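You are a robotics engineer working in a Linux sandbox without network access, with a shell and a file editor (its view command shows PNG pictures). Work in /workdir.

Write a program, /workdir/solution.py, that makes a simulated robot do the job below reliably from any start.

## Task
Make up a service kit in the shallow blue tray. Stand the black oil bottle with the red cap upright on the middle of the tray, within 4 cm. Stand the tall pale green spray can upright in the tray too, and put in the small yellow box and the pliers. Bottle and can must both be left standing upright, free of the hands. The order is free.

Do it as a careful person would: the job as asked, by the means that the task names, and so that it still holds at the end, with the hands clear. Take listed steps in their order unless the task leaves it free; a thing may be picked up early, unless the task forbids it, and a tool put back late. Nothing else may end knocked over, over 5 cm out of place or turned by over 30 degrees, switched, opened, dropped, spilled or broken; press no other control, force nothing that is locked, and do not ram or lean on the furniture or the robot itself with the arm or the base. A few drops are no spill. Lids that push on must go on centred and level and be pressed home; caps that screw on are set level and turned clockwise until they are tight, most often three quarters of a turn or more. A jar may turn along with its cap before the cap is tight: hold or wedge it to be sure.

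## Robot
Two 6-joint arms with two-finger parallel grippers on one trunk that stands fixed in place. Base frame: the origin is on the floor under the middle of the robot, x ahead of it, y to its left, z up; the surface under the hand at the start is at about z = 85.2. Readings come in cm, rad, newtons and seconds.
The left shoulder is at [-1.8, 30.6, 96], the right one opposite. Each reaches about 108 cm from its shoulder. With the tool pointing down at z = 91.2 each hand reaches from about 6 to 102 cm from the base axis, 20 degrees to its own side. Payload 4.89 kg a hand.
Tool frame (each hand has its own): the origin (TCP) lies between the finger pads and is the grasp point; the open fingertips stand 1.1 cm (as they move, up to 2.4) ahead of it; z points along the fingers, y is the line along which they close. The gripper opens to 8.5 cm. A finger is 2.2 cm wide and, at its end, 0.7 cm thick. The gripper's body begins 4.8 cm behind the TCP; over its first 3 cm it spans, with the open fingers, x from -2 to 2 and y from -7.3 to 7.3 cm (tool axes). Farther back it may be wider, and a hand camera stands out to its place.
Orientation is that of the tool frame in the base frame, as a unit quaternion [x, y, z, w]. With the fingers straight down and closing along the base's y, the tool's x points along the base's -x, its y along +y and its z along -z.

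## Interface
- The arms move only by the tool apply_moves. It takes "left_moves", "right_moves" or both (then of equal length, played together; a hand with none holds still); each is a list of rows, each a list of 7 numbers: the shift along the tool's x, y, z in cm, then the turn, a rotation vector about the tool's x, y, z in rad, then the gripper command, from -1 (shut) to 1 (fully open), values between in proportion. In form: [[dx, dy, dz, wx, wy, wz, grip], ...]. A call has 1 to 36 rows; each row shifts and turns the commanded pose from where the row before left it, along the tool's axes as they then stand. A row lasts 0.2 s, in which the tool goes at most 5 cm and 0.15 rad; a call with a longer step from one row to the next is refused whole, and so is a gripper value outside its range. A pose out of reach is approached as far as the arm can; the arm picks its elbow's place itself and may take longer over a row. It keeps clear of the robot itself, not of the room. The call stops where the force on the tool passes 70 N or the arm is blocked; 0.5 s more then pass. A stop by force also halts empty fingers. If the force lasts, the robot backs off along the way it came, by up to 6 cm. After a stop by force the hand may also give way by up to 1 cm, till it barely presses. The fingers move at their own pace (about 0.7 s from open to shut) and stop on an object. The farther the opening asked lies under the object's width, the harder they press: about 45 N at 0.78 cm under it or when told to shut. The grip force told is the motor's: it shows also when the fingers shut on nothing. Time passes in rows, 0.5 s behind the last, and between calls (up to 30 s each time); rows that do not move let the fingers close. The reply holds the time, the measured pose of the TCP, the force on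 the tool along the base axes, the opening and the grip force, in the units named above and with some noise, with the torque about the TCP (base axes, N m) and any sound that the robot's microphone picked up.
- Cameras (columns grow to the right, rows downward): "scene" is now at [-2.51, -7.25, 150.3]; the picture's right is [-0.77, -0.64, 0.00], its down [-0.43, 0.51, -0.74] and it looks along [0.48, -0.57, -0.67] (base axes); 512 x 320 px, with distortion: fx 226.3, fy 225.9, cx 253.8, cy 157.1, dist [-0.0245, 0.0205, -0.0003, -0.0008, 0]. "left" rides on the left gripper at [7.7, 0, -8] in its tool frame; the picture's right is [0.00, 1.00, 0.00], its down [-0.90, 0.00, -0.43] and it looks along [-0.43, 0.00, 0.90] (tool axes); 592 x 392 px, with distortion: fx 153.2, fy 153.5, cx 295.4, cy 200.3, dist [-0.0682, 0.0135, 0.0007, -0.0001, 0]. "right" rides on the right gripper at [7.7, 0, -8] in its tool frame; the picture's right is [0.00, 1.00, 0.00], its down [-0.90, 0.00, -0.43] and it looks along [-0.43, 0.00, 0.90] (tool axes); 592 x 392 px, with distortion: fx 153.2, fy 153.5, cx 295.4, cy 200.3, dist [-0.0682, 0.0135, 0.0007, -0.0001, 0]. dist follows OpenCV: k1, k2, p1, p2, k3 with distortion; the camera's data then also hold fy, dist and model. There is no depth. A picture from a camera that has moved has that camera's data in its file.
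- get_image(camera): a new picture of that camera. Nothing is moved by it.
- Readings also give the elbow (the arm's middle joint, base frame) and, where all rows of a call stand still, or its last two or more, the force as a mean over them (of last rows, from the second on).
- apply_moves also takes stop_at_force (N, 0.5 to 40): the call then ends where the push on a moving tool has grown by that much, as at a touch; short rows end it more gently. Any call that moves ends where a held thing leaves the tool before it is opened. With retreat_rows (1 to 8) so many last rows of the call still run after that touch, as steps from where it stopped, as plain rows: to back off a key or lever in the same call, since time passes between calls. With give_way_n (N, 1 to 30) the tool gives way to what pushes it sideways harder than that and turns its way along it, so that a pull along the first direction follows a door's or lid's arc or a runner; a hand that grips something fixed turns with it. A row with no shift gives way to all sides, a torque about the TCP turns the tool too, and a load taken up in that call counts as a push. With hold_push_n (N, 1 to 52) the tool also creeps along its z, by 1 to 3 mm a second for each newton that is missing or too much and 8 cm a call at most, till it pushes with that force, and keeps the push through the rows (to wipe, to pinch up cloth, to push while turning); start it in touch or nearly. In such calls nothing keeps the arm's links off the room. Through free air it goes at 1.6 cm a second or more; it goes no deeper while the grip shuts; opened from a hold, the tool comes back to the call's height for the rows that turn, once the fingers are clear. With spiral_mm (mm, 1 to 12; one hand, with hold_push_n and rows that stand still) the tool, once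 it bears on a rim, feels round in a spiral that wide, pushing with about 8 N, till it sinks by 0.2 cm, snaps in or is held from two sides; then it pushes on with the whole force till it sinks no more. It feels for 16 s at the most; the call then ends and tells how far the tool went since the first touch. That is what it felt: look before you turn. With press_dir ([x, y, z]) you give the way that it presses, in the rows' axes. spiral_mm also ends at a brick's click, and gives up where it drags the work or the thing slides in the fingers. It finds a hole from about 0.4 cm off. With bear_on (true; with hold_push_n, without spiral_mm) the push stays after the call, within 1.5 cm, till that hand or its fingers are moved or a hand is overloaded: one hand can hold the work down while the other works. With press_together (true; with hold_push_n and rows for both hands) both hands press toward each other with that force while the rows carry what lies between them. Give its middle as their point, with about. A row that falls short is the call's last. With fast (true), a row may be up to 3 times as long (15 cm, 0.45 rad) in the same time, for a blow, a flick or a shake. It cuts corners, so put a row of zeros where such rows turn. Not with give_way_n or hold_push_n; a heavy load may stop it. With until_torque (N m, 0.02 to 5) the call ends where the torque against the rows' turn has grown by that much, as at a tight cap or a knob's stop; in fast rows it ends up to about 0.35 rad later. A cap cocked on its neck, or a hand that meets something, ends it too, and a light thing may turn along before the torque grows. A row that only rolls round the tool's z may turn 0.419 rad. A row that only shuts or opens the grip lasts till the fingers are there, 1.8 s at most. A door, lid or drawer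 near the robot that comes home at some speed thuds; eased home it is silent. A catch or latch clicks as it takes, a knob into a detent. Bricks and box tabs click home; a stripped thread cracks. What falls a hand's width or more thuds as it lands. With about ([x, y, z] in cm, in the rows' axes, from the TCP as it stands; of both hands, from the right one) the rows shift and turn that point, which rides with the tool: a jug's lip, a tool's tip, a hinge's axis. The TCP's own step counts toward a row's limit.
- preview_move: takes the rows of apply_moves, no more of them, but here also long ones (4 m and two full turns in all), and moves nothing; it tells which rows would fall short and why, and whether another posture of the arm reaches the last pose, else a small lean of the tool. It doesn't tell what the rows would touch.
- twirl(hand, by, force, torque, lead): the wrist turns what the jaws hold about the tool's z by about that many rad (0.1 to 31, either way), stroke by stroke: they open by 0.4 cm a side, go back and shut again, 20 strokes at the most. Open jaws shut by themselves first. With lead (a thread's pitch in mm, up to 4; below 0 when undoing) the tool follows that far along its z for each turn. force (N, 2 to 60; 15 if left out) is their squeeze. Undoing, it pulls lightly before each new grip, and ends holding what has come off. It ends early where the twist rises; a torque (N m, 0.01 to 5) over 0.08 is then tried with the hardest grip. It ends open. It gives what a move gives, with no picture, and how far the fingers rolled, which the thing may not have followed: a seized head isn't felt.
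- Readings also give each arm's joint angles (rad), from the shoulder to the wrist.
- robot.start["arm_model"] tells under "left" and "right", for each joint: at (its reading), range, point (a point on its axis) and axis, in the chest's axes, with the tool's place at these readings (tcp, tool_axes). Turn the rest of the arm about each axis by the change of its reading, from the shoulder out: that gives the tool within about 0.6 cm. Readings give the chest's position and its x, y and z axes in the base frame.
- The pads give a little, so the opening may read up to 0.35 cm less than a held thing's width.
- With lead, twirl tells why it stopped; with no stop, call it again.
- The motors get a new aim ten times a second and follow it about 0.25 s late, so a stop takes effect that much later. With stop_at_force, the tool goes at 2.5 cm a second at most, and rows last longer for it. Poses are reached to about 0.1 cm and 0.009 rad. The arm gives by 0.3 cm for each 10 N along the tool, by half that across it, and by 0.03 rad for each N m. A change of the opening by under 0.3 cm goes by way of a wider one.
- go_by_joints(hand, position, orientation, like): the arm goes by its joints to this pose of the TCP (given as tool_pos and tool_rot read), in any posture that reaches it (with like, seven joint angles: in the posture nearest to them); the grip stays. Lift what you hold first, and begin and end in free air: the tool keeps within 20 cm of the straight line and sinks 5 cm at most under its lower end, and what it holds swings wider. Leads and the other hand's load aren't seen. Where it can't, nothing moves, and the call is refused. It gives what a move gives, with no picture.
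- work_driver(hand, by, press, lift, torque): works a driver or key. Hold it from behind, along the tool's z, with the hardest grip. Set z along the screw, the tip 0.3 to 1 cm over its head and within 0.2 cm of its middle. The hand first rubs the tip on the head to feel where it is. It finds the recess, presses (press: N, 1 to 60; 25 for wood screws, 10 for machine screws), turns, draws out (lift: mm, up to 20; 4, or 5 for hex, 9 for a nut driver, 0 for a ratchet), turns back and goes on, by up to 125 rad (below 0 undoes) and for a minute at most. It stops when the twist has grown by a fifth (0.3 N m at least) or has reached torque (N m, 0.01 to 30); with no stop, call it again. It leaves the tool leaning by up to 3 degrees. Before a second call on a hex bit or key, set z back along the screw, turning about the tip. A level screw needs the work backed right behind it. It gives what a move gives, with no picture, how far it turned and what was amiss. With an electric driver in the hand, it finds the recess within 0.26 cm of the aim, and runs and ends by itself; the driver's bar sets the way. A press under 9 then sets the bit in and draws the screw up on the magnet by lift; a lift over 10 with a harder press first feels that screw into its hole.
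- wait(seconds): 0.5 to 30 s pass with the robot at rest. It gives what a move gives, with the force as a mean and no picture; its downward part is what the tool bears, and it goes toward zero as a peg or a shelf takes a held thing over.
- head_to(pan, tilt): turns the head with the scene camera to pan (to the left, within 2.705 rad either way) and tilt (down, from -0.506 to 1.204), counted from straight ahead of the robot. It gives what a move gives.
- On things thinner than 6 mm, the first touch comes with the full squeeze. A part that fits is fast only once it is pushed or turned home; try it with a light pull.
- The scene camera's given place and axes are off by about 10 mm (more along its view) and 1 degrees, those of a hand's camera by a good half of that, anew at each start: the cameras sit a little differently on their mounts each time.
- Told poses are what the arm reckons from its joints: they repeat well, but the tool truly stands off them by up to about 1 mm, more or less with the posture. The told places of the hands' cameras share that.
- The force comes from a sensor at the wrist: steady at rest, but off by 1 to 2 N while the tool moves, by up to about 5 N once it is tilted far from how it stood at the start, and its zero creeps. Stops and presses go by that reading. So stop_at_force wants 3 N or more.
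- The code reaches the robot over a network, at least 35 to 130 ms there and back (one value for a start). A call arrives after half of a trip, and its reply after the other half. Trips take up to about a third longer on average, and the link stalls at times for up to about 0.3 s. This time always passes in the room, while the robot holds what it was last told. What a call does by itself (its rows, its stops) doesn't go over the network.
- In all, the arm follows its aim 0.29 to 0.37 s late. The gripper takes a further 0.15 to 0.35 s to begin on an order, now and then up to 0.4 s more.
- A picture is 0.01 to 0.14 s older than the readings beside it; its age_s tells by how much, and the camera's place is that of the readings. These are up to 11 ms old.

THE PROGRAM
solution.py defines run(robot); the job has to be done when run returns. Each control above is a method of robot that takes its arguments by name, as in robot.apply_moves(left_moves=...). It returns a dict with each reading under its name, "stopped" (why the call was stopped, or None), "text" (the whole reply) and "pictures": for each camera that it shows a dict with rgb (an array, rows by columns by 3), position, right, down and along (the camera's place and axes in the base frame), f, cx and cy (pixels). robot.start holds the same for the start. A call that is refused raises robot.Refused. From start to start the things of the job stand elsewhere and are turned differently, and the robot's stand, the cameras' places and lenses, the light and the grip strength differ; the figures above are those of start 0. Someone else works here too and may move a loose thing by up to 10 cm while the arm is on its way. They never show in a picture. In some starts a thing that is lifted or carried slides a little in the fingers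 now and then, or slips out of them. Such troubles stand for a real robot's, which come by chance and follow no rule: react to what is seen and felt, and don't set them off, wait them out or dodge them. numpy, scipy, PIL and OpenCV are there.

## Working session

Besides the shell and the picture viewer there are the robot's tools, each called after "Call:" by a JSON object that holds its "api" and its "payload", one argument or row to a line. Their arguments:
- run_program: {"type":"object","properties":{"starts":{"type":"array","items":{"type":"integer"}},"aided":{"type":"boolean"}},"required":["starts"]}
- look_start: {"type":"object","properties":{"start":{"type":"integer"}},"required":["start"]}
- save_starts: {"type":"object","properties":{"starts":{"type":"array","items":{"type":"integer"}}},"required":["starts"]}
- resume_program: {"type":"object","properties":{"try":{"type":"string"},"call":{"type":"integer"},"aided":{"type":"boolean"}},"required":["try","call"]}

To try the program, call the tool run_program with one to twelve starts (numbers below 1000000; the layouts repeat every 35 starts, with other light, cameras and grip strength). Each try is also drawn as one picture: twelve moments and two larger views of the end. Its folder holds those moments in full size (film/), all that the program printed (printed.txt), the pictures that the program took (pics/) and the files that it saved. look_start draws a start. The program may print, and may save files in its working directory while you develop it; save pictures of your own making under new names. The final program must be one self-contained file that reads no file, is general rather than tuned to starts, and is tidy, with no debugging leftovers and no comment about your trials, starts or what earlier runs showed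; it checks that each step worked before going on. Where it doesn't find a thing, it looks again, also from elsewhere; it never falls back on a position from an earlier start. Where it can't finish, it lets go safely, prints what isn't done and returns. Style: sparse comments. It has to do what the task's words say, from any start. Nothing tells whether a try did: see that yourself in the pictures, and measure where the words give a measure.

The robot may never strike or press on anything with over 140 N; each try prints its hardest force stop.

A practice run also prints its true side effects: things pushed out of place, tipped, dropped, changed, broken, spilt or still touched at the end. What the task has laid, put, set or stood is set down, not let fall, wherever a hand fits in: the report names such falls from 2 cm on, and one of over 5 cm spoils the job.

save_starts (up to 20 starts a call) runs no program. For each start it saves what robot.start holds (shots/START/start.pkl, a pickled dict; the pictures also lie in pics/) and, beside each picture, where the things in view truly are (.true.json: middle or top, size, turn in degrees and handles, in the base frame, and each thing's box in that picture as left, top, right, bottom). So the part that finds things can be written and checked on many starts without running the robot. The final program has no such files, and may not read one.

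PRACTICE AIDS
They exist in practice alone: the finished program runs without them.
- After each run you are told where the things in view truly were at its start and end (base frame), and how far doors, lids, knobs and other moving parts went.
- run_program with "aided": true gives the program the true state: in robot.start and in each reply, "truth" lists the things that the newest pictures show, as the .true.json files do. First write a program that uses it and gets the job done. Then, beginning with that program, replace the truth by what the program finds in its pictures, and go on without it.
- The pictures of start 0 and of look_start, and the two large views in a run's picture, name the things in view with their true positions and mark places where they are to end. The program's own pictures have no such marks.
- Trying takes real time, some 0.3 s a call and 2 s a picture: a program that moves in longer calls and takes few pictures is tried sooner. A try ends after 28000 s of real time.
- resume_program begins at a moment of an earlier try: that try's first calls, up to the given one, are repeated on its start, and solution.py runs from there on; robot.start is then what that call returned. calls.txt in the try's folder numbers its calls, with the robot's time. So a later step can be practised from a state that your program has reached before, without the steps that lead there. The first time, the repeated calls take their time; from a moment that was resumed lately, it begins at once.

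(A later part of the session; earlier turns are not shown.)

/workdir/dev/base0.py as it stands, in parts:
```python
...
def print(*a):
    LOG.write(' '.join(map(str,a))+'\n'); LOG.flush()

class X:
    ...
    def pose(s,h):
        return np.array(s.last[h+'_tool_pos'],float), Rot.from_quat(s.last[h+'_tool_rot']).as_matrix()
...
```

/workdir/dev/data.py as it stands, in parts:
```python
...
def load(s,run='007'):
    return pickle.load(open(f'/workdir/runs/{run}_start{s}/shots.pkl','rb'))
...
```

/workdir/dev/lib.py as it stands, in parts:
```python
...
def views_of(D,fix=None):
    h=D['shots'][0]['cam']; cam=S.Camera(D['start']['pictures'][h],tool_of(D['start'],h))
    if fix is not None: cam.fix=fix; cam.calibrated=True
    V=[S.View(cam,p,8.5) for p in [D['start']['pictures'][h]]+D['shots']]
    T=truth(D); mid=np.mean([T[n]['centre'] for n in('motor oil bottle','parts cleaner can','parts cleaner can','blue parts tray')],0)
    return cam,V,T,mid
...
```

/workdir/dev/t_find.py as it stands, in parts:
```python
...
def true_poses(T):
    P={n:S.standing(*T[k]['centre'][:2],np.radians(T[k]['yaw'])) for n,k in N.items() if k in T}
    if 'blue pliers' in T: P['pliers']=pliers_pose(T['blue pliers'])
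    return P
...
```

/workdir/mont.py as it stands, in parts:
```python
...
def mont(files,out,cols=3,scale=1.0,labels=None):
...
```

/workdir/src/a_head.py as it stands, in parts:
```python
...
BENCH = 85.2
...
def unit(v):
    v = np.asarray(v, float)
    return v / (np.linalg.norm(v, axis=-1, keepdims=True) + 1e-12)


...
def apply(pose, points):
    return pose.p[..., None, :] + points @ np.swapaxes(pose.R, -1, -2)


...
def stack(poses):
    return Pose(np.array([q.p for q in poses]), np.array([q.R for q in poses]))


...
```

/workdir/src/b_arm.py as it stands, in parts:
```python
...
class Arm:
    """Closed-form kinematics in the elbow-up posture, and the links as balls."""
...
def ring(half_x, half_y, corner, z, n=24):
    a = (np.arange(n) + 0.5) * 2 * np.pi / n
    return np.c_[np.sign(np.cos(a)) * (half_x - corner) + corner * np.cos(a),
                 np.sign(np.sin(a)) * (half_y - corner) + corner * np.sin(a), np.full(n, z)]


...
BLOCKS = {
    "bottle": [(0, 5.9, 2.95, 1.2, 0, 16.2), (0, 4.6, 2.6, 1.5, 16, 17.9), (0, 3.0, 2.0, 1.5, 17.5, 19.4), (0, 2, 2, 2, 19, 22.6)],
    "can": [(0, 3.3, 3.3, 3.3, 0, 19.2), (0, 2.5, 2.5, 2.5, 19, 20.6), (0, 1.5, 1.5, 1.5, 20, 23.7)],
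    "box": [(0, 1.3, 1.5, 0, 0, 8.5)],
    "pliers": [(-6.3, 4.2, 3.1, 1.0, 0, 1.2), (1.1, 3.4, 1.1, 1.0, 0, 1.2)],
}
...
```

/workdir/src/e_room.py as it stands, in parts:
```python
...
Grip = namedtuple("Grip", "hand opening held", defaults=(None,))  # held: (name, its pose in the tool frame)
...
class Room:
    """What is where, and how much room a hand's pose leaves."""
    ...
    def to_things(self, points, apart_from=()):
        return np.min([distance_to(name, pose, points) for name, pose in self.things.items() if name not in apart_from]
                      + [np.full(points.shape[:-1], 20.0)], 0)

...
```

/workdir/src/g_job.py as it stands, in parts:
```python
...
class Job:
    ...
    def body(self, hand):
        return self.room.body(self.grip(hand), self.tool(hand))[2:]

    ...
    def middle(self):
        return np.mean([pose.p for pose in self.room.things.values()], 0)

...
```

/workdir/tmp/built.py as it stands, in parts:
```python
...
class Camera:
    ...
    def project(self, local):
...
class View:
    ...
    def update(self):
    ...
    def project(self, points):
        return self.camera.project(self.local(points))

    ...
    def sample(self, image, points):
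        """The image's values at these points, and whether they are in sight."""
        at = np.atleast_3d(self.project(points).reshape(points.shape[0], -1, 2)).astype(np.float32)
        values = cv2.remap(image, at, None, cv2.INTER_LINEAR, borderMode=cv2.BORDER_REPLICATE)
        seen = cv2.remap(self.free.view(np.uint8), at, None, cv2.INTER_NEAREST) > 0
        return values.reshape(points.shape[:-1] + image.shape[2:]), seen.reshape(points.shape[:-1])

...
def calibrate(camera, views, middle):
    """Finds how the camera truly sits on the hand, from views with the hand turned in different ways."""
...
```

Call:
{"api": "run_program", "payload": {
  "starts": [1,9,15,21,24,28,32,34],
  "aided": true
}}

```text
start 1: the program ran to its end; ended at 57 s after 38 calls; force stops 0; side effects: none; picture: runs/008_start1/film.png
truly, at the start (base frame, cm): motor oil bottle middle [50.0, -31.0, 96.3], turned 90.0 degrees; blue tray top [34.0, -53.3, 85.6], turned 92.0 degrees; parts cleaner can middle [66.4, -81.1, 95.7], turned -129.0 degrees; yellow spark plug box middle [33.0, -24.3, 89.4], turned -87.0 degrees; blue parts tray middle [34.0, -53.3, 87.1], turned 92.0 degrees; blue pliers middle [73.0, -55.0, 85.7], turned -180.0 degrees; lid middle [50.0, -31.0, 106.7], turned 90.0 degrees; sliding vice jaw middle [63.0, -24.3, 96.0], slid to 0.8 (shut 0.0, open 8.0); vice handle middle [61.6, -15.0, 86.3], turned to 576.0 degrees (shut 0.0, open 5760.0); oily rag middle [59.1, -51.2, 89.5], turned 130.0 degrees; spray button middle [66.4, -81.1, 107.6], slid to -0.0 (shut 0.0, open 0.3); pliers handle middle [71.4, -56.7, 85.7], turned to -0.0 degrees (shut 0.0, open 32.0)
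truly, at the end (base frame, cm): motor oil bottle middle [50.0, -31.0, 96.3], turned 90.0 degrees; blue tray top [34.0, -53.3, 85.6], turned 92.0 degrees; parts cleaner can middle [66.4, -81.1, 95.7], turned -129.0 degrees; yellow spark plug box middle [33.0, -24.3, 89.4], turned -87.0 degrees; blue parts tray middle [34.0, -53.3, 87.1], turned 92.0 degrees; blue pliers middle [73.0, -55.0, 85.7], turned -180.0 degrees; lid middle [50.0, -31.0, 106.7], turned 90.0 degrees; spray button middle [66.4, -81.1, 107.6], slid to -0.0 (shut 0.0, open 0.3); oily rag middle [59.1, -51.2, 89.5], turned 130.0 degrees; sliding vice jaw middle [63.0, -24.3, 96.0], slid to 0.8 (shut 0.0, open 8.0)
truly, parts that move: sliding vice jaw slides from 0 (shut) to 80 (open) mm: 8 at the start, 8 to 8 on the way, 8 at the end; vice handle turns from 0 (shut) to 5760 (open) degrees: 576 at the start, 576 to 576 on the way, 576 at the end; spray button slides from 0 (shut) to 3 (open) mm: -0 at the start, -0 to -0 on the way, -0 at the end; pliers handle turns from 0 (shut) to 32 (open) degrees: -0 at the start, -0 to -0 on the way, -0 at the end

start 9: the program ran to its end; ended at 63 s after 38 calls; force stops 0; side effects: none; picture: runs/008_start9/film.png
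truly, at the start (base frame, cm): motor oil bottle middle [34.4, -44.9, 96.3], turned -72.0 degrees; blue tray top [34.3, -74.7, 85.6], turned -88.0 degrees; parts cleaner can middle [55.1, -80.0, 95.7], turned 148.0 degrees; yellow spark plug box middle [32.0, -28.9, 89.4], turned -65.0 degrees; blue parts tray middle [34.3, -74.7, 87.1], turned -88.0 degrees; blue pliers middle [73.0, -60.0, 85.7], turned -180.0 degrees; lid middle [34.4, -44.9, 106.7], turned -72.0 degrees; sliding vice jaw middle [63.0, -29.3, 96.0], slid to 0.8 (shut 0.0, open 8.0); oily rag middle [59.1, -56.2, 89.5], turned 130.0 degrees; spray button middle [55.1, -80.0, 107.6], slid to -0.0 (shut 0.0, open 0.3); vice handle middle [61.6, -20.0, 86.3], turned to 576.0 degrees (shut 0.0, open 5760.0)
truly, at the end (base frame, cm): motor oil bottle middle [34.4, -44.9, 96.3], turned -72.0 degrees; blue tray top [34.3, -74.7, 85.6], turned -88.0 degrees; parts cleaner can middle [55.1, -80.0, 95.7], turned 148.0 degrees; yellow spark plug box middle [32.0, -28.9, 89.4], turned -65.0 degrees; blue parts tray middle [34.3, -74.7, 87.1], turned -88.0 degrees; blue pliers middle [73.0, -60.0, 85.7], turned -180.0 degrees; lid middle [34.4, -44.9, 106.7], turned -72.0 degrees
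truly, parts that move: sliding vice jaw slides from 0 (shut) to 80 (open) mm: 8 at the start, 8 to 8 on the way, 8 at the end; spray button slides from 0 (shut) to 3 (open) mm: -0 at the start, -0 to -0 on the way, -0 at the end; vice handle turns from 0 (shut) to 5760 (open) degrees: 576 at the start, 576 to 576 on the way, 576 at the end

start 15: the program ran to its end; ended at 60 s after 39 calls; force stops 0; side effects: none; picture: runs/008_start15/film.png
truly, at the start (base frame, cm): motor oil bottle middle [61.4, 13.6, 96.3], turned -80.0 degrees; blue tray top [89.8, -2.5, 85.6], turned 178.0 degrees; parts cleaner can middle [107.9, 38.3, 95.7], turned 116.0 degrees; yellow spark plug box middle [65.6, -1.4, 89.4], turned 105.0 degrees; blue parts tray middle [89.8, -2.5, 87.1], turned 178.0 degrees; lid middle [61.4, 13.6, 106.7], turned -80.0 degrees; sliding vice jaw middle [59.3, 28.0, 96.0], slid to 0.8 (shut 0.0, open 8.0); vice handle middle [50.0, 26.6, 86.3], turned to 576.0 degrees (shut 0.0, open 5760.0); torn carton flap middle [65.0, 54.7, 90.9], turned -180.0 degrees; oily rag middle [86.2, 24.1, 89.5], turned -140.0 degrees
truly, at the end (base frame, cm): motor oil bottle middle [61.4, 13.6, 96.3], turned -80.0 degrees; blue tray top [89.8, -2.5, 85.6], turned 178.0 degrees; parts cleaner can middle [107.9, 38.3, 95.7], turned 116.0 degrees; yellow spark plug box middle [65.6, -1.4, 89.4], turned 105.0 degrees; blue parts tray middle [89.8, -2.5, 87.1], turned 178.0 degrees; blue pliers middle [90.0, 38.0, 85.7], turned -90.0 degrees; lid middle [61.4, 13.6, 106.7], turned -80.0 degrees; sliding vice jaw middle [59.3, 28.0, 96.0], slid to 0.8 (shut 0.0, open 8.0); spray button middle [107.9, 38.3, 107.6], slid to -0.0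 (shut 0.0, open 0.3); oily rag middle [86.2, 24.1, 89.5], turned -140.0 degrees
truly, parts that move: sliding vice jaw slides from 0 (shut) to 80 (open) mm: 8 at the start, 8 to 8 on the way, 8 at the end; vice handle turns from 0 (shut) to 5760 (open) degrees: 576 at the start, 576 to 576 on the way, 576 at the end; spray button slides from 0 (shut) to 3 (open) mm: -0 at the start, -0 to -0 on the way, -0 at the end; pliers handle turns from 0 (shut) to 32 (open) degrees: -0 at the start, -0 to -0 on the way, -0 at the end

start 21: the program ran to its end; ended at 56 s after 38 calls; force stops 0; side effects: none; picture: runs/008_start21/film.png
truly, at the start (base frame, cm): motor oil bottle middle [47.7, -25.7, 96.3], turned 6.0 degrees; blue tray top [34.0, -53.3, 85.6], turned 92.0 degrees; parts cleaner can middle [74.4, -52.8, 95.7], turned -151.0 degrees; yellow spark plug box middle [22.2, -28.4, 89.4], turned 162.0 degrees; blue parts tray middle [34.0, -53.3, 87.1], turned 92.0 degrees; blue pliers middle [70.7, -71.3, 85.7], turned -25.0 degrees; lid middle [47.7, -25.7, 106.7], turned 6.0 degrees; sliding vice jaw middle [63.0, -24.3, 96.0], slid to 0.8 (shut 0.0, open 8.0); vice handle middle [61.6, -15.0, 86.3], turned to 576.0 degrees (shut 0.0, open 5760.0); oily rag middle [59.1, -51.2, 89.5], turned 130.0 degrees; spray button middle [74.4, -52.8, 107.6], slid to -0.0 (shut 0.0, open 0.3)
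truly, at the end (base frame, cm): motor oil bottle middle [47.7, -25.7, 96.3], turned 6.0 degrees; blue tray top [34.0, -53.3, 85.6], turned 92.0 degrees; parts cleaner can middle [74.4, -52.8, 95.7], turned -151.0 degrees; yellow spark plug box middle [22.2, -28.4, 89.4], turned 162.0 degrees; blue parts tray middle [34.0, -53.3, 87.1], turned 92.0 degrees; blue pliers middle [70.7, -71.3, 85.7], turned -25.0 degrees; spray button middle [74.4, -52.8, 107.6], slid to -0.0 (shut 0.0, open 0.3); lid middle [47.7, -25.7, 106.7], turned 6.0 degrees; sliding vice jaw middle [63.0, -24.3, 96.0], slid to 0.8 (shut 0.0, open 8.0); oily rag middle [59.1, -51.2, 89.5], turned 130.0 degrees
truly, parts that move: sliding vice jaw slides from 0 (shut) to 80 (open) mm: 8 at the start, 8 to 8 on the way, 8 at the end; vice handle turns from 0 (shut) to 5760 (open) degrees: 576 at the start, 576 to 576 on the way, 576 at the end; spray button slides from 0 (shut) to 3 (open) mm: -0 at the start, -0 to -0 on the way, -0 at the end

start 24: the program ran to its end; ended at 66 s after 37 calls; force stops 0; side effects: none; picture: runs/008_start24/film.png
truly, at the start (base frame, cm): motor oil bottle middle [66.0, 25.0, 96.3], turned 180.0 degrees; blue tray top [84.6, 7.5, 85.6], turned -178.0 degrees; parts cleaner can middle [100.6, 36.9, 95.7], turned -153.0 degrees; yellow spark plug box middle [58.8, 4.0, 89.4], turned -103.0 degrees; blue parts tray middle [84.6, 7.5, 87.1], turned -178.0 degrees; blue pliers middle [90.0, 48.0, 85.7], turned -90.0 degrees; lid middle [66.0, 25.0, 106.7], turned 180.0 degrees; sliding vice jaw middle [59.3, 38.0, 96.0], slid to 0.8 (shut 0.0, open 8.0); vice handle middle [50.0, 36.6, 86.3], turned to 576.0 degrees (shut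 0.0, open 5760.0); torn carton flap middle [65.0, 64.7, 90.9], turned 180.0 degrees
truly, at the end (base frame, cm): motor oil bottle middle [66.0, 25.0, 96.3], turned 180.0 degrees; blue tray top [84.6, 7.5, 85.6], turned -178.0 degrees; parts cleaner can middle [100.6, 36.9, 95.7], turned -153.0 degrees; yellow spark plug box middle [58.8, 4.0, 89.4], turned -103.0 degrees; blue parts tray middle [84.6, 7.5, 87.1], turned -178.0 degrees; blue pliers middle [90.0, 48.0, 85.7], turned -90.0 degrees; lid middle [66.0, 25.0, 106.7], turned 180.0 degrees; sliding vice jaw middle [59.3, 38.0, 96.0], slid to 0.8 (shut 0.0, open 8.0)
truly, parts that move: sliding vice jaw slides from 0 (shut) to 80 (open) mm: 8 at the start, 8 to 8 on the way, 8 at the end; vice handle turns from 0 (shut) to 5760 (open) degrees: 576 at the start, 576 to 576 on the way, 576 at the end; spray button slides from 0 (shut) to 3 (open) mm: -0 at the start, -0 to -0 on the way, -0 at the end

start 28: the program ran to its end; ended at 60 s after 38 calls; force stops 0; side effects: none; picture: runs/008_start28/film.png
truly, at the start (base frame, cm): motor oil bottle middle [44.7, -37.3, 96.3], turned 53.0 degrees; blue tray top [33.1, -70.3, 85.6], turned 79.0 degrees; parts cleaner can middle [69.6, -82.5, 95.7], turned 26.0 degrees; yellow spark plug box middle [22.0, -33.2, 89.4], turned 54.0 degrees; blue parts tray middle [33.1, -70.3, 87.1], turned 79.0 degrees; blue pliers middle [74.0, -63.6, 85.7], turned -8.0 degrees; lid middle [44.7, -37.3, 106.7], turned 53.0 degrees; sliding vice jaw middle [63.0, -29.3, 96.0], slid to 0.8 (shut 0.0, open 8.0); oily rag middle [59.1, -56.2, 89.5], turned 130.0 degrees; vice handle middle [61.6, -20.0, 86.3], turned to 576.0 degrees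 (shut 0.0, open 5760.0)
truly, at the end (base frame, cm): motor oil bottle middle [44.7, -37.3, 96.3], turned 53.0 degrees; blue tray top [33.1, -70.3, 85.6], turned 79.0 degrees; parts cleaner can middle [69.6, -82.5, 95.7], turned 26.0 degrees; yellow spark plug box middle [22.0, -33.2, 89.4], turned 54.0 degrees; blue parts tray middle [33.1, -70.3, 87.1], turned 79.0 degrees; blue pliers middle [74.0, -63.6, 85.7], turned -8.0 degrees; lid middle [44.7, -37.3, 106.7], turned 53.0 degrees; sliding vice jaw middle [63.0, -29.3, 96.0], slid to 0.8 (shut 0.0, open 8.0); oily rag middle [59.1, -56.2, 89.5], turned 130.0 degrees; vice handle middle [61.6, -20.0, 86.3], turned to 576.0 degrees (shut 0.0, open 5760.0); spray button middle [69.6, -82.5, 107.6], slid to -0.0 (shut 0.0, open 0.3)
truly, parts that move: sliding vice jaw slides from 0 (shut) to 80 (open) mm: 8 at the start, 8 to 8 on the way, 8 at the end; vice handle turns from 0 (shut) to 5760 (open) degrees: 576 at the start, 576 to 576 on the way, 576 at the end; spray button slides from 0 (shut) to 3 (open) mm: -0 at the start, -0 to -0 on the way, -0 at the end; pliers handle turns from 0 (shut) to 32 (open) degrees: -0 at the start, -0 to -0 on the way, -0 at the end

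start 32: the program ran to its end; ended at 61 s after 38 calls; force stops 0; side effects: none; picture: runs/008_start32/film.png
truly, at the start (base frame, cm): motor oil bottle middle [50.0, -26.0, 96.3], turned 90.0 degrees; blue tray top [34.0, -48.3, 85.6], turned 92.0 degrees; parts cleaner can middle [53.1, -68.2, 95.7], turned 81.0 degrees; yellow spark plug box middle [33.1, -18.0, 89.4], turned -119.0 degrees; blue parts tray middle [34.0, -48.3, 87.1], turned 92.0 degrees; blue pliers middle [67.8, -71.0, 85.7], turned -25.0 degrees; spray button middle [53.1, -68.2, 107.6], slid to -0.0 (shut 0.0, open 0.3); lid middle [50.0, -26.0, 106.7], turned 90.0 degrees; sliding vice jaw middle [63.0, -19.3, 96.0], slid to 0.8 (shut 0.0, open 8.0); vice handle middle [61.6, -10.0, 86.3], turned to 576.0 degrees (shut 0.0, open 5760.0); oily rag middle [59.1, -46.2, 89.5], turned 130.0 degrees; pliers handle middle [70.0, -70.1, 85.7], turned to -0.0 degrees (shut 0.0, open 32.0)
truly, at the end (base frame, cm): motor oil bottle middle [50.0, -26.0, 96.3], turned 90.0 degrees; blue tray top [34.0, -48.3, 85.6], turned 92.0 degrees; parts cleaner can middle [53.1, -68.2, 95.7], turned 81.0 degrees; yellow spark plug box middle [33.1, -18.0, 89.4], turned -119.0 degrees; blue parts tray middle [34.0, -48.3, 87.1], turned 92.0 degrees; blue pliers middle [67.8, -71.0, 85.7], turned -25.0 degrees; lid middle [50.0, -26.0, 106.7], turned 90.0 degrees; sliding vice jaw middle [63.0, -19.3, 96.0], slid to 0.8 (shut 0.0, open 8.0)
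truly, parts that move: spray button slides from 0 (shut) to 3 (open) mm: -0 at the start, -0 to -0 on the way, -0 at the end; sliding vice jaw slides from 0 (shut) to 80 (open) mm: 8 at the start, 8 to 8 on the way, 8 at the end; vice handle turns from 0 (shut) to 5760 (open) degrees: 576 at the start, 576 to 576 on the way, 576 at the end; pliers handle turns from 0 (shut) to 32 (open) degrees: -0 at the start, -0 to -0 on the way, -0 at the end

start 34: the program ran to its end; ended at 60 s after 38 calls; force stops 0; side effects: none; picture: runs/008_start34/film.png
truly, at the start (base frame, cm): motor oil bottle middle [44.1, -28.2, 96.3], turned -53.0 degrees; blue tray top [29.4, -58.1, 85.6], turned 87.0 degrees; parts cleaner can middle [57.4, -75.5, 95.7], turned 158.0 degrees; yellow spark plug box middle [34.3, -26.2, 89.4], turned 112.0 degrees; blue parts tray middle [29.4, -58.1, 87.1], turned 87.0 degrees; blue pliers middle [70.4, -76.7, 85.7], turned -46.0 degrees; lid middle [44.1, -28.2, 106.7], turned -53.0 degrees; oily rag middle [59.1, -51.2, 89.5], turned 130.0 degrees; sliding vice jaw middle [63.0, -24.3, 96.0], slid to 0.8 (shut 0.0, open 8.0); vice handle middle [61.6, -15.0, 86.3], turned to 576.0 degrees (shut 0.0, open 5760.0)
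truly, at the end (base frame, cm): motor oil bottle middle [44.1, -28.2, 96.3], turned -53.0 degrees; blue tray top [29.4, -58.1, 85.6], turned 87.0 degrees; parts cleaner can middle [57.4, -75.5, 95.7], turned 158.0 degrees; yellow spark plug box middle [34.3, -26.2, 89.4], turned 112.0 degrees; blue parts tray middle [29.4, -58.1, 87.1], turned 87.0 degrees; blue pliers middle [70.4, -76.7, 85.7], turned -46.0 degrees; spray button middle [57.4, -75.5, 107.6], slid to -0.0 (shut 0.0, open 0.3); lid middle [44.1, -28.2, 106.7], turned -53.0 degrees; oily rag middle [59.1, -51.2, 89.5], turned 130.0 degrees
truly, parts that move: sliding vice jaw slides from 0 (shut) to 80 (open) mm: 8 at the start, 8 to 8 on the way, 8 at the end; vice handle turns from 0 (shut) to 5760 (open) degrees: 576 at the start, 576 to 576 on the way, 576 at the end; spray button slides from 0 (shut) to 3 (open) mm: -0 at the start, -0 to -0 on the way, -0 at the end
```

```bash
cd /workdir && for s in 1 9 15 21 24 28 32 34; do tail -n1 runs/008_start$s/log.txt | cut -c1-260; done; cat > dev/t_st2.py <<'E'
from t_find import *
SET8=[1,9,15,21,24,28,32,34]
def prep(s,run='008'):
    D=load(s,run); cam,V,T,mid=views_of(D); 
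    try: cam.fix=pickle.load(open(f'/workdir/tmp/fix{run}_{s}.pkl','rb')); cam.calibrated=True
    except Exception:
        S.calibrate(cam,V[0::3],mid); pickle.dump(cam.fix,open(f'/workdir/tmp/fix{run}_{s}.pkl','wb'))
    for v in V: v.update()
    return cam,V,T,mid
def ranges(main,other,rays):
    x=S.unit(other.pose.p-main.pose.p); z=S.unit(main.pose.R[:,2]-x*(x@main.pose.R[:,2])); R=np.c_[x,np.cross(z,x),z]
    loc=rays@R; f=150.; uv=loc[...,:2]/loc[...,2:]*f
    lo=np.maximum(uv.min((0,1)),-340)-[64,0]; hi=np.minimum(uv.max((0,1)),340)
    u,v=np.meshgrid(np.arange(lo[0],hi[0]),np.arange(lo[1],hi[1]))
    far=np.stack([u,v,0*u+f],-1)@R.T
    (a,fa),(b,fb)=(w.sample(np.uint8(np.clip((w.logs-2.9)*95,0,255)),w.pose.p+far) for w in(main,other))
    m=cv2.StereoSGBM_create(0,64,5,P1=600,P2=2400,disp12MaxDiff=1,preFilterCap=31,uniquenessRatio=10,speckleWindowSize=60,speckleRange=1,mode=cv2.STEREO_SGBM_MODE_HH4)
    d=m.compute(a,b).astype(np.float32)/16
    cols=np.clip(np.arange(d.shape[1])-np.rint(d).astype(int),0,d.shape[1]-1)
    d[~fa|~np.take_along_axis(fb,cols,1)|(d<2)]=np.nan
    dd=cv2.remap(d,np.float32(uv-lo),None,cv2.INTER_NEAREST,borderValue=np.nan)
    return f*np.linalg.norm(other.pose.p-main.pose.p)/dd/loc[...,2]
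if __name__=='__main__':
    ims=[]
    for s in (1,15):
        cam,V,T,mid=prep(s)
        for k in (0,1,3):
            a,b,m=V[1+3*k:4+3*k]; t=time.time(); rays=S.unit(cam.rays)@m.pose.R.T
            r1,r2=ranges(m,a,rays),ranges(m,b,rays); 
            def col(r):
                h=m.pose.p[2]+r*rays[...,2]-S.BENCH
                im=cv2.applyColorMap(np.uint8(np.clip(np.nan_to_num((h+4)*8),0,255)),cv2.COLORMAP_TURBO); im[np.isnan(h)]=0; return im
            r=np.where(np.abs(1/r1-1/r2)<.0014,(r1+r2)/2,np.nan)
            ims+=[np.ascontiguousarray(m.rgb[...,::-1]),col(r1),col(r2),col(r)]
        print(time.time()-t)
    mont(ims,'/workdir/v/m.png',4,.75)
E
cd dev && python t_st2.py
```

```text
{'tray': array([ 34.1, -53.3,  85.2]), 'bottle': array([ 50.1, -30.8,  85.2]), 'box': array([ 32.9, -24.2,  85.2]), 'can': array([ 66.8, -80.9,  85.2]), 'pliers': array([ 74.1, -58.3,  85.2])}
{'tray': array([ 34.3, -74.6,  85.2]), 'bottle': array([ 34.5, -44.8,  85.2]), 'box': array([ 32. , -28.7,  85.2]), 'can': array([ 55.3, -79.9,  85.2]), 'pliers': array([ 73.9, -63.6,  85.2])}
{'tray': array([89.7, -2.7, 85.2]), 'bottle': array([61.3, 13.6, 85.2]), 'box': array([65.3, -1.4, 85.2]), 'can': array([107.6,  38.2,  85.2]), 'pliers': array([93.5, 38.8, 85.2])}
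{'tray': array([ 34. , -53.4,  85.2]), 'bottle': array([ 47.7, -25.7,  85.2]), 'box': array([ 22.2, -28.5,  85.2]), 'can': array([ 74.4, -52.8,  85.2]), 'pliers': array([ 71.5, -67.8,  85.2])}
{'tray': array([84.8,  7.3, 85.2]), 'bottle': array([65.9, 25. , 85.2]), 'box': array([58.8,  4.1, 85.2]), 'can': array([100.7,  36.9,  85.2]), 'pliers': array([93.6, 48.8, 85.2])}
{'tray': array([ 33.2, -70. ,  85.2]), 'bottle': array([ 44.8, -37.1,  85.2]), 'box': array([ 22. , -33.1,  85.2]), 'can': array([ 69.7, -82.2,  85.2]), 'pliers': array([ 73.8, -60. ,  85.2])}
{'tray': array([ 33.9, -48.3,  85.2]), 'bottle': array([ 50. , -25.9,  85.2]), 'box': array([ 32.9, -18. ,  85.2]), 'can': array([ 53.3, -68. ,  85.2]), 'pliers': array([ 68.5, -67.3,  85.2])}
{'tray': array([ 29.3, -57.9,  85.2]), 'bottle': array([ 44.2, -27.9,  85.2]), 'box': array([ 34.3, -26.2,  85.2]), 'can': array([ 57.3, -75.3,  85.2]), 'pliers': array([ 72.2, -73.6,  85.2])}
0.4986307621002197
0.50711989402771
```

View /workdir/v/m.png

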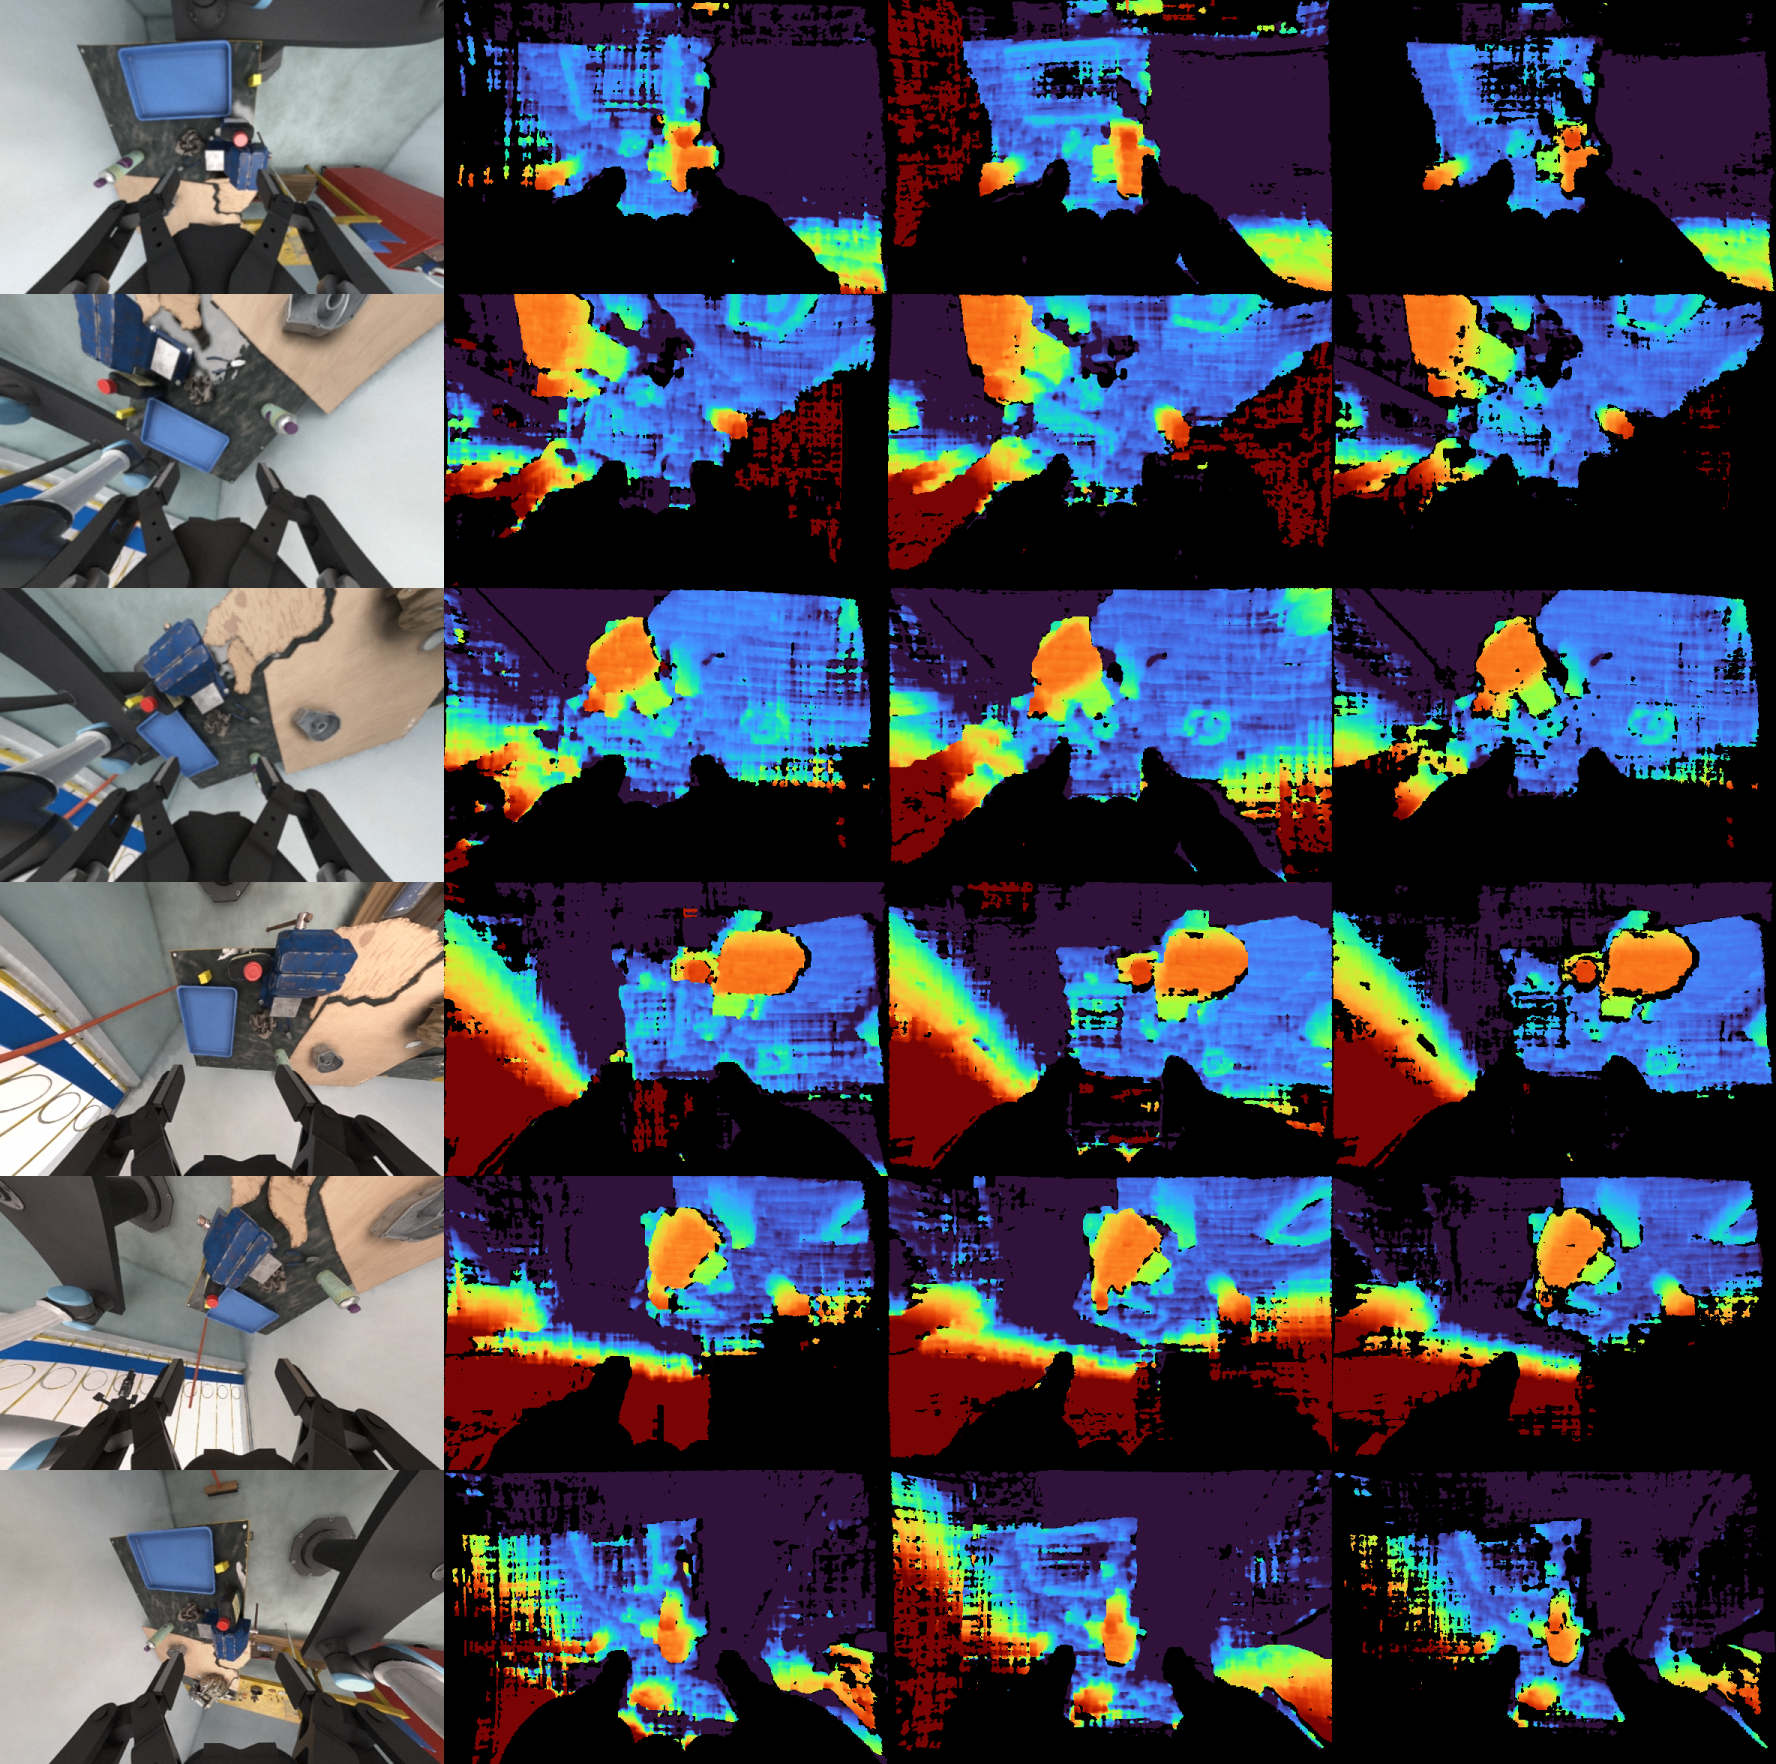

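```bash
cd /workdir && cat > src/d_map.py <<'E'


# ---------------------------------------------------------------- everything else on the bench

BASELINE = 6.0


def stereo_ranges(main, other, rays, focal=150.0, search=80):
    """The range along each of the main view's rays; NaN where the two views don't match."""
    x = unit(other.pose.p - main.pose.p)
    y = unit(np.cross(main.pose.R[:, 2], x))
    R = np.c_[x, y, np.cross(x, y)]
    local = rays @ R
    at = local[..., :2] / local[..., 2:] * focal
    low, high = np.maximum(at.min((0, 1)), -340) - [search, 0], np.minimum(at.max((0, 1)), 340)
    u, v = np.meshgrid(np.arange(low[0], high[0]), np.arange(low[1], high[1]))
    plane = np.dstack([u, v, np.full(u.shape, focal)]) @ R.T
    (a, seen_a), (b, seen_b) = (view.sample(np.uint8(np.clip((view.logs - 2.9) * 95, 0, 255)), view.pose.p + plane)
                                for view in (main, other))
    matcher = cv2.StereoSGBM_create(0, search, 5, P1=600, P2=2400, disp12MaxDiff=1, preFilterCap=31, uniquenessRatio=10,
                                    speckleWindowSize=60, speckleRange=1, mode=cv2.STEREO_SGBM_MODE_HH4)
    shift = matcher.compute(a, b).astype(np.float32) / 16
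    columns = np.clip(np.arange(shift.shape[1]) - np.rint(shift).astype(int), 0, shift.shape[1] - 1)
    shift[~seen_a | ~np.take_along_axis(seen_b, columns, 1) | (shift < 2)] = np.nan
    shift = cv2.remap(shift, np.float32(at - low), None, cv2.INTER_NEAREST, borderValue=np.nan)
    return focal * np.linalg.norm(other.pose.p - main.pose.p) / shift / local[..., 2]


class Clutter:
    """A height map, in 1 cm cells, of what is neither the robot nor a thing of the job."""

    def __init__(self, middle, half=65, top=42):
        self.origin = np.array([middle[0] - half, middle[1] - half, BENCH - 3])
        self.cells = self.origin + np.moveaxis(np.mgrid[:2 * half, :2 * half, :top], 0, -1)
        self.solid, self.empty = np.zeros((2,) + self.cells.shape[:3], np.float32)

    def add(self, station, is_known):
        """Takes in a station's views: cells vote solid just behind the surface seen, and empty before it."""
        main = station[-1]
        rays = unit(main.camera.rays) @ main.pose.R.T
        one, other = (stereo_ranges(main, view, rays) for view in station[:-1])
        ranges = np.where(np.abs(1 / one - 1 / other) < 0.007 / BASELINE, (one + other) / 2, np.nan)
        valid = np.isfinite(ranges)
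        known = np.zeros(ranges.shape, np.float32)
        known[valid] = is_known(main.pose.p + rays[valid] * ranges[valid, None])
        at = np.float32(main.project(self.cells).reshape(len(self.cells), -1, 2))
        ranges, known = (cv2.remap(np.float32(image), at, None, cv2.INTER_NEAREST, borderValue=np.nan).reshape(self.solid.shape)
                         for image in (ranges, known))
        far = np.linalg.norm(self.cells - main.pose.p, axis=-1)
        weight = np.minimum(45 / far, 1.2) ** 2
        self.solid += weight * ((far > ranges - 0.5) & (far < ranges + 2.5) & (known == 0))
        self.empty += weight * (far < ranges - 0.7)

    def settle(self, things_distance):
        solid = (self.solid > 0.9) & (self.solid > self.empty)
        self.bench = self.cells[:, :, 0, :2][ndimage.binary_opening(solid[:, :, 1:5].any(2), np.ones((5, 5)))]
        solid[solid] = things_distance(self.cells[solid]) > 1.5
        solid[:, :, :6] = False
        labels = ndimage.label(solid)[0]
        solid &= np.bincount(labels.ravel())[labels] > 40
        steps = np.arange(solid.shape[2])
        self.heights = ndimage.grey_closing(ndimage.median_filter((solid * steps).max(2), 3), 3)
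        under = (steps <= self.heights[..., None]) & (self.heights > 0)[..., None]
        under[0, 0, 0] = True
        self.field = np.float32(ndimage.distance_transform_edt(~under) - ndimage.distance_transform_edt(under) + under - 0.5)

    def distance(self, points):
        at = points - self.origin
        within = np.clip(at, 0, np.array(self.field.shape) - 1)
        return ndimage.map_coordinates(self.field, np.moveaxis(within, -1, 0), order=1) + np.linalg.norm(at - within, axis=-1)
E
cat > dev/t_st3.py <<'E'
from t_st2 import *
S.BASELINE=4.5
def draw(c,P,room=None):
    h=c.heights-3
    im=cv2.applyColorMap(np.uint8(np.clip((h+2)*8,0,255)),cv2.COLORMAP_TURBO); im[c.heights==0]=0
    b=(c.bench-c.origin[:2]).round().astype(int); m=c.heights[b[:,0],b[:,1]]==0; im[b[m,0],b[m,1]]=70
    k=4; im=cv2.resize(im,None,fx=k,fy=k,interpolation=cv2.INTER_NEAREST)
    for n,p in P.items():
        for (mid,hx,hy,cr,lo,hi) in S.BLOCKS.get(n,[(0,20,12.5,2.8,0,0)])[:1+(n=='pliers')]:
            q=S.apply(p,S.ring(hx,hy,cr,0)+[mid,0,0])-c.origin+.5
            cv2.polylines(im,[np.int32(q[:,1::-1]*k)],True,(255,255,255),1)
    return np.ascontiguousarray(im[::-1,::-1])
if __name__=='__main__':
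  ims=[]; out={}
  for s in SET8:
    cam,V,T,mid=prep(s); P=true_poses(T); D=load(s,'008'); h=D['shots'][0]['cam']; t=time.time()
    room=S.Room({k:S.Arm(k,D['start']) for k in S.HANDS},{k:cam.mount.p for k in S.HANDS}); room.things=P
    c=S.Clutter(np.mean([p.p for p in P.values()],0))
    for k in range(5):
        st=V[1+3*k:4+3*k]; _,_,pts,rad=room.body(S.Grip(h,8.5),st[-1].tool)
        def known(x):
            return (room.to_things(x)<2)|((np.linalg.norm(x[:,None]-pts[:S.LINKS:2],axis=-1)-rad[:S.LINKS:2]).min(1)<4)
        c.add(st,known)
    c.settle(room.to_things); print(s,time.time()-t)
    ims.append(draw(c,P)); c.cells=c.solid=c.empty=None; out[s]=c
  pickle.dump(out,open('/workdir/tmp/clutter.pkl','wb'))
  mont(ims,'/workdir/v/m.png',4,.9,SET8)
E
sed -i '/^BASELINE = 4.5/d' src/g_job.py; cd dev && python t_st3.py
```

```text
1 4.018318176269531
9 3.7159783840179443
15 3.832491159439087
21 4.085691452026367
24 3.8027944564819336
28 3.6661312580108643
32 5.307447910308838
34 4.370535850524902
```

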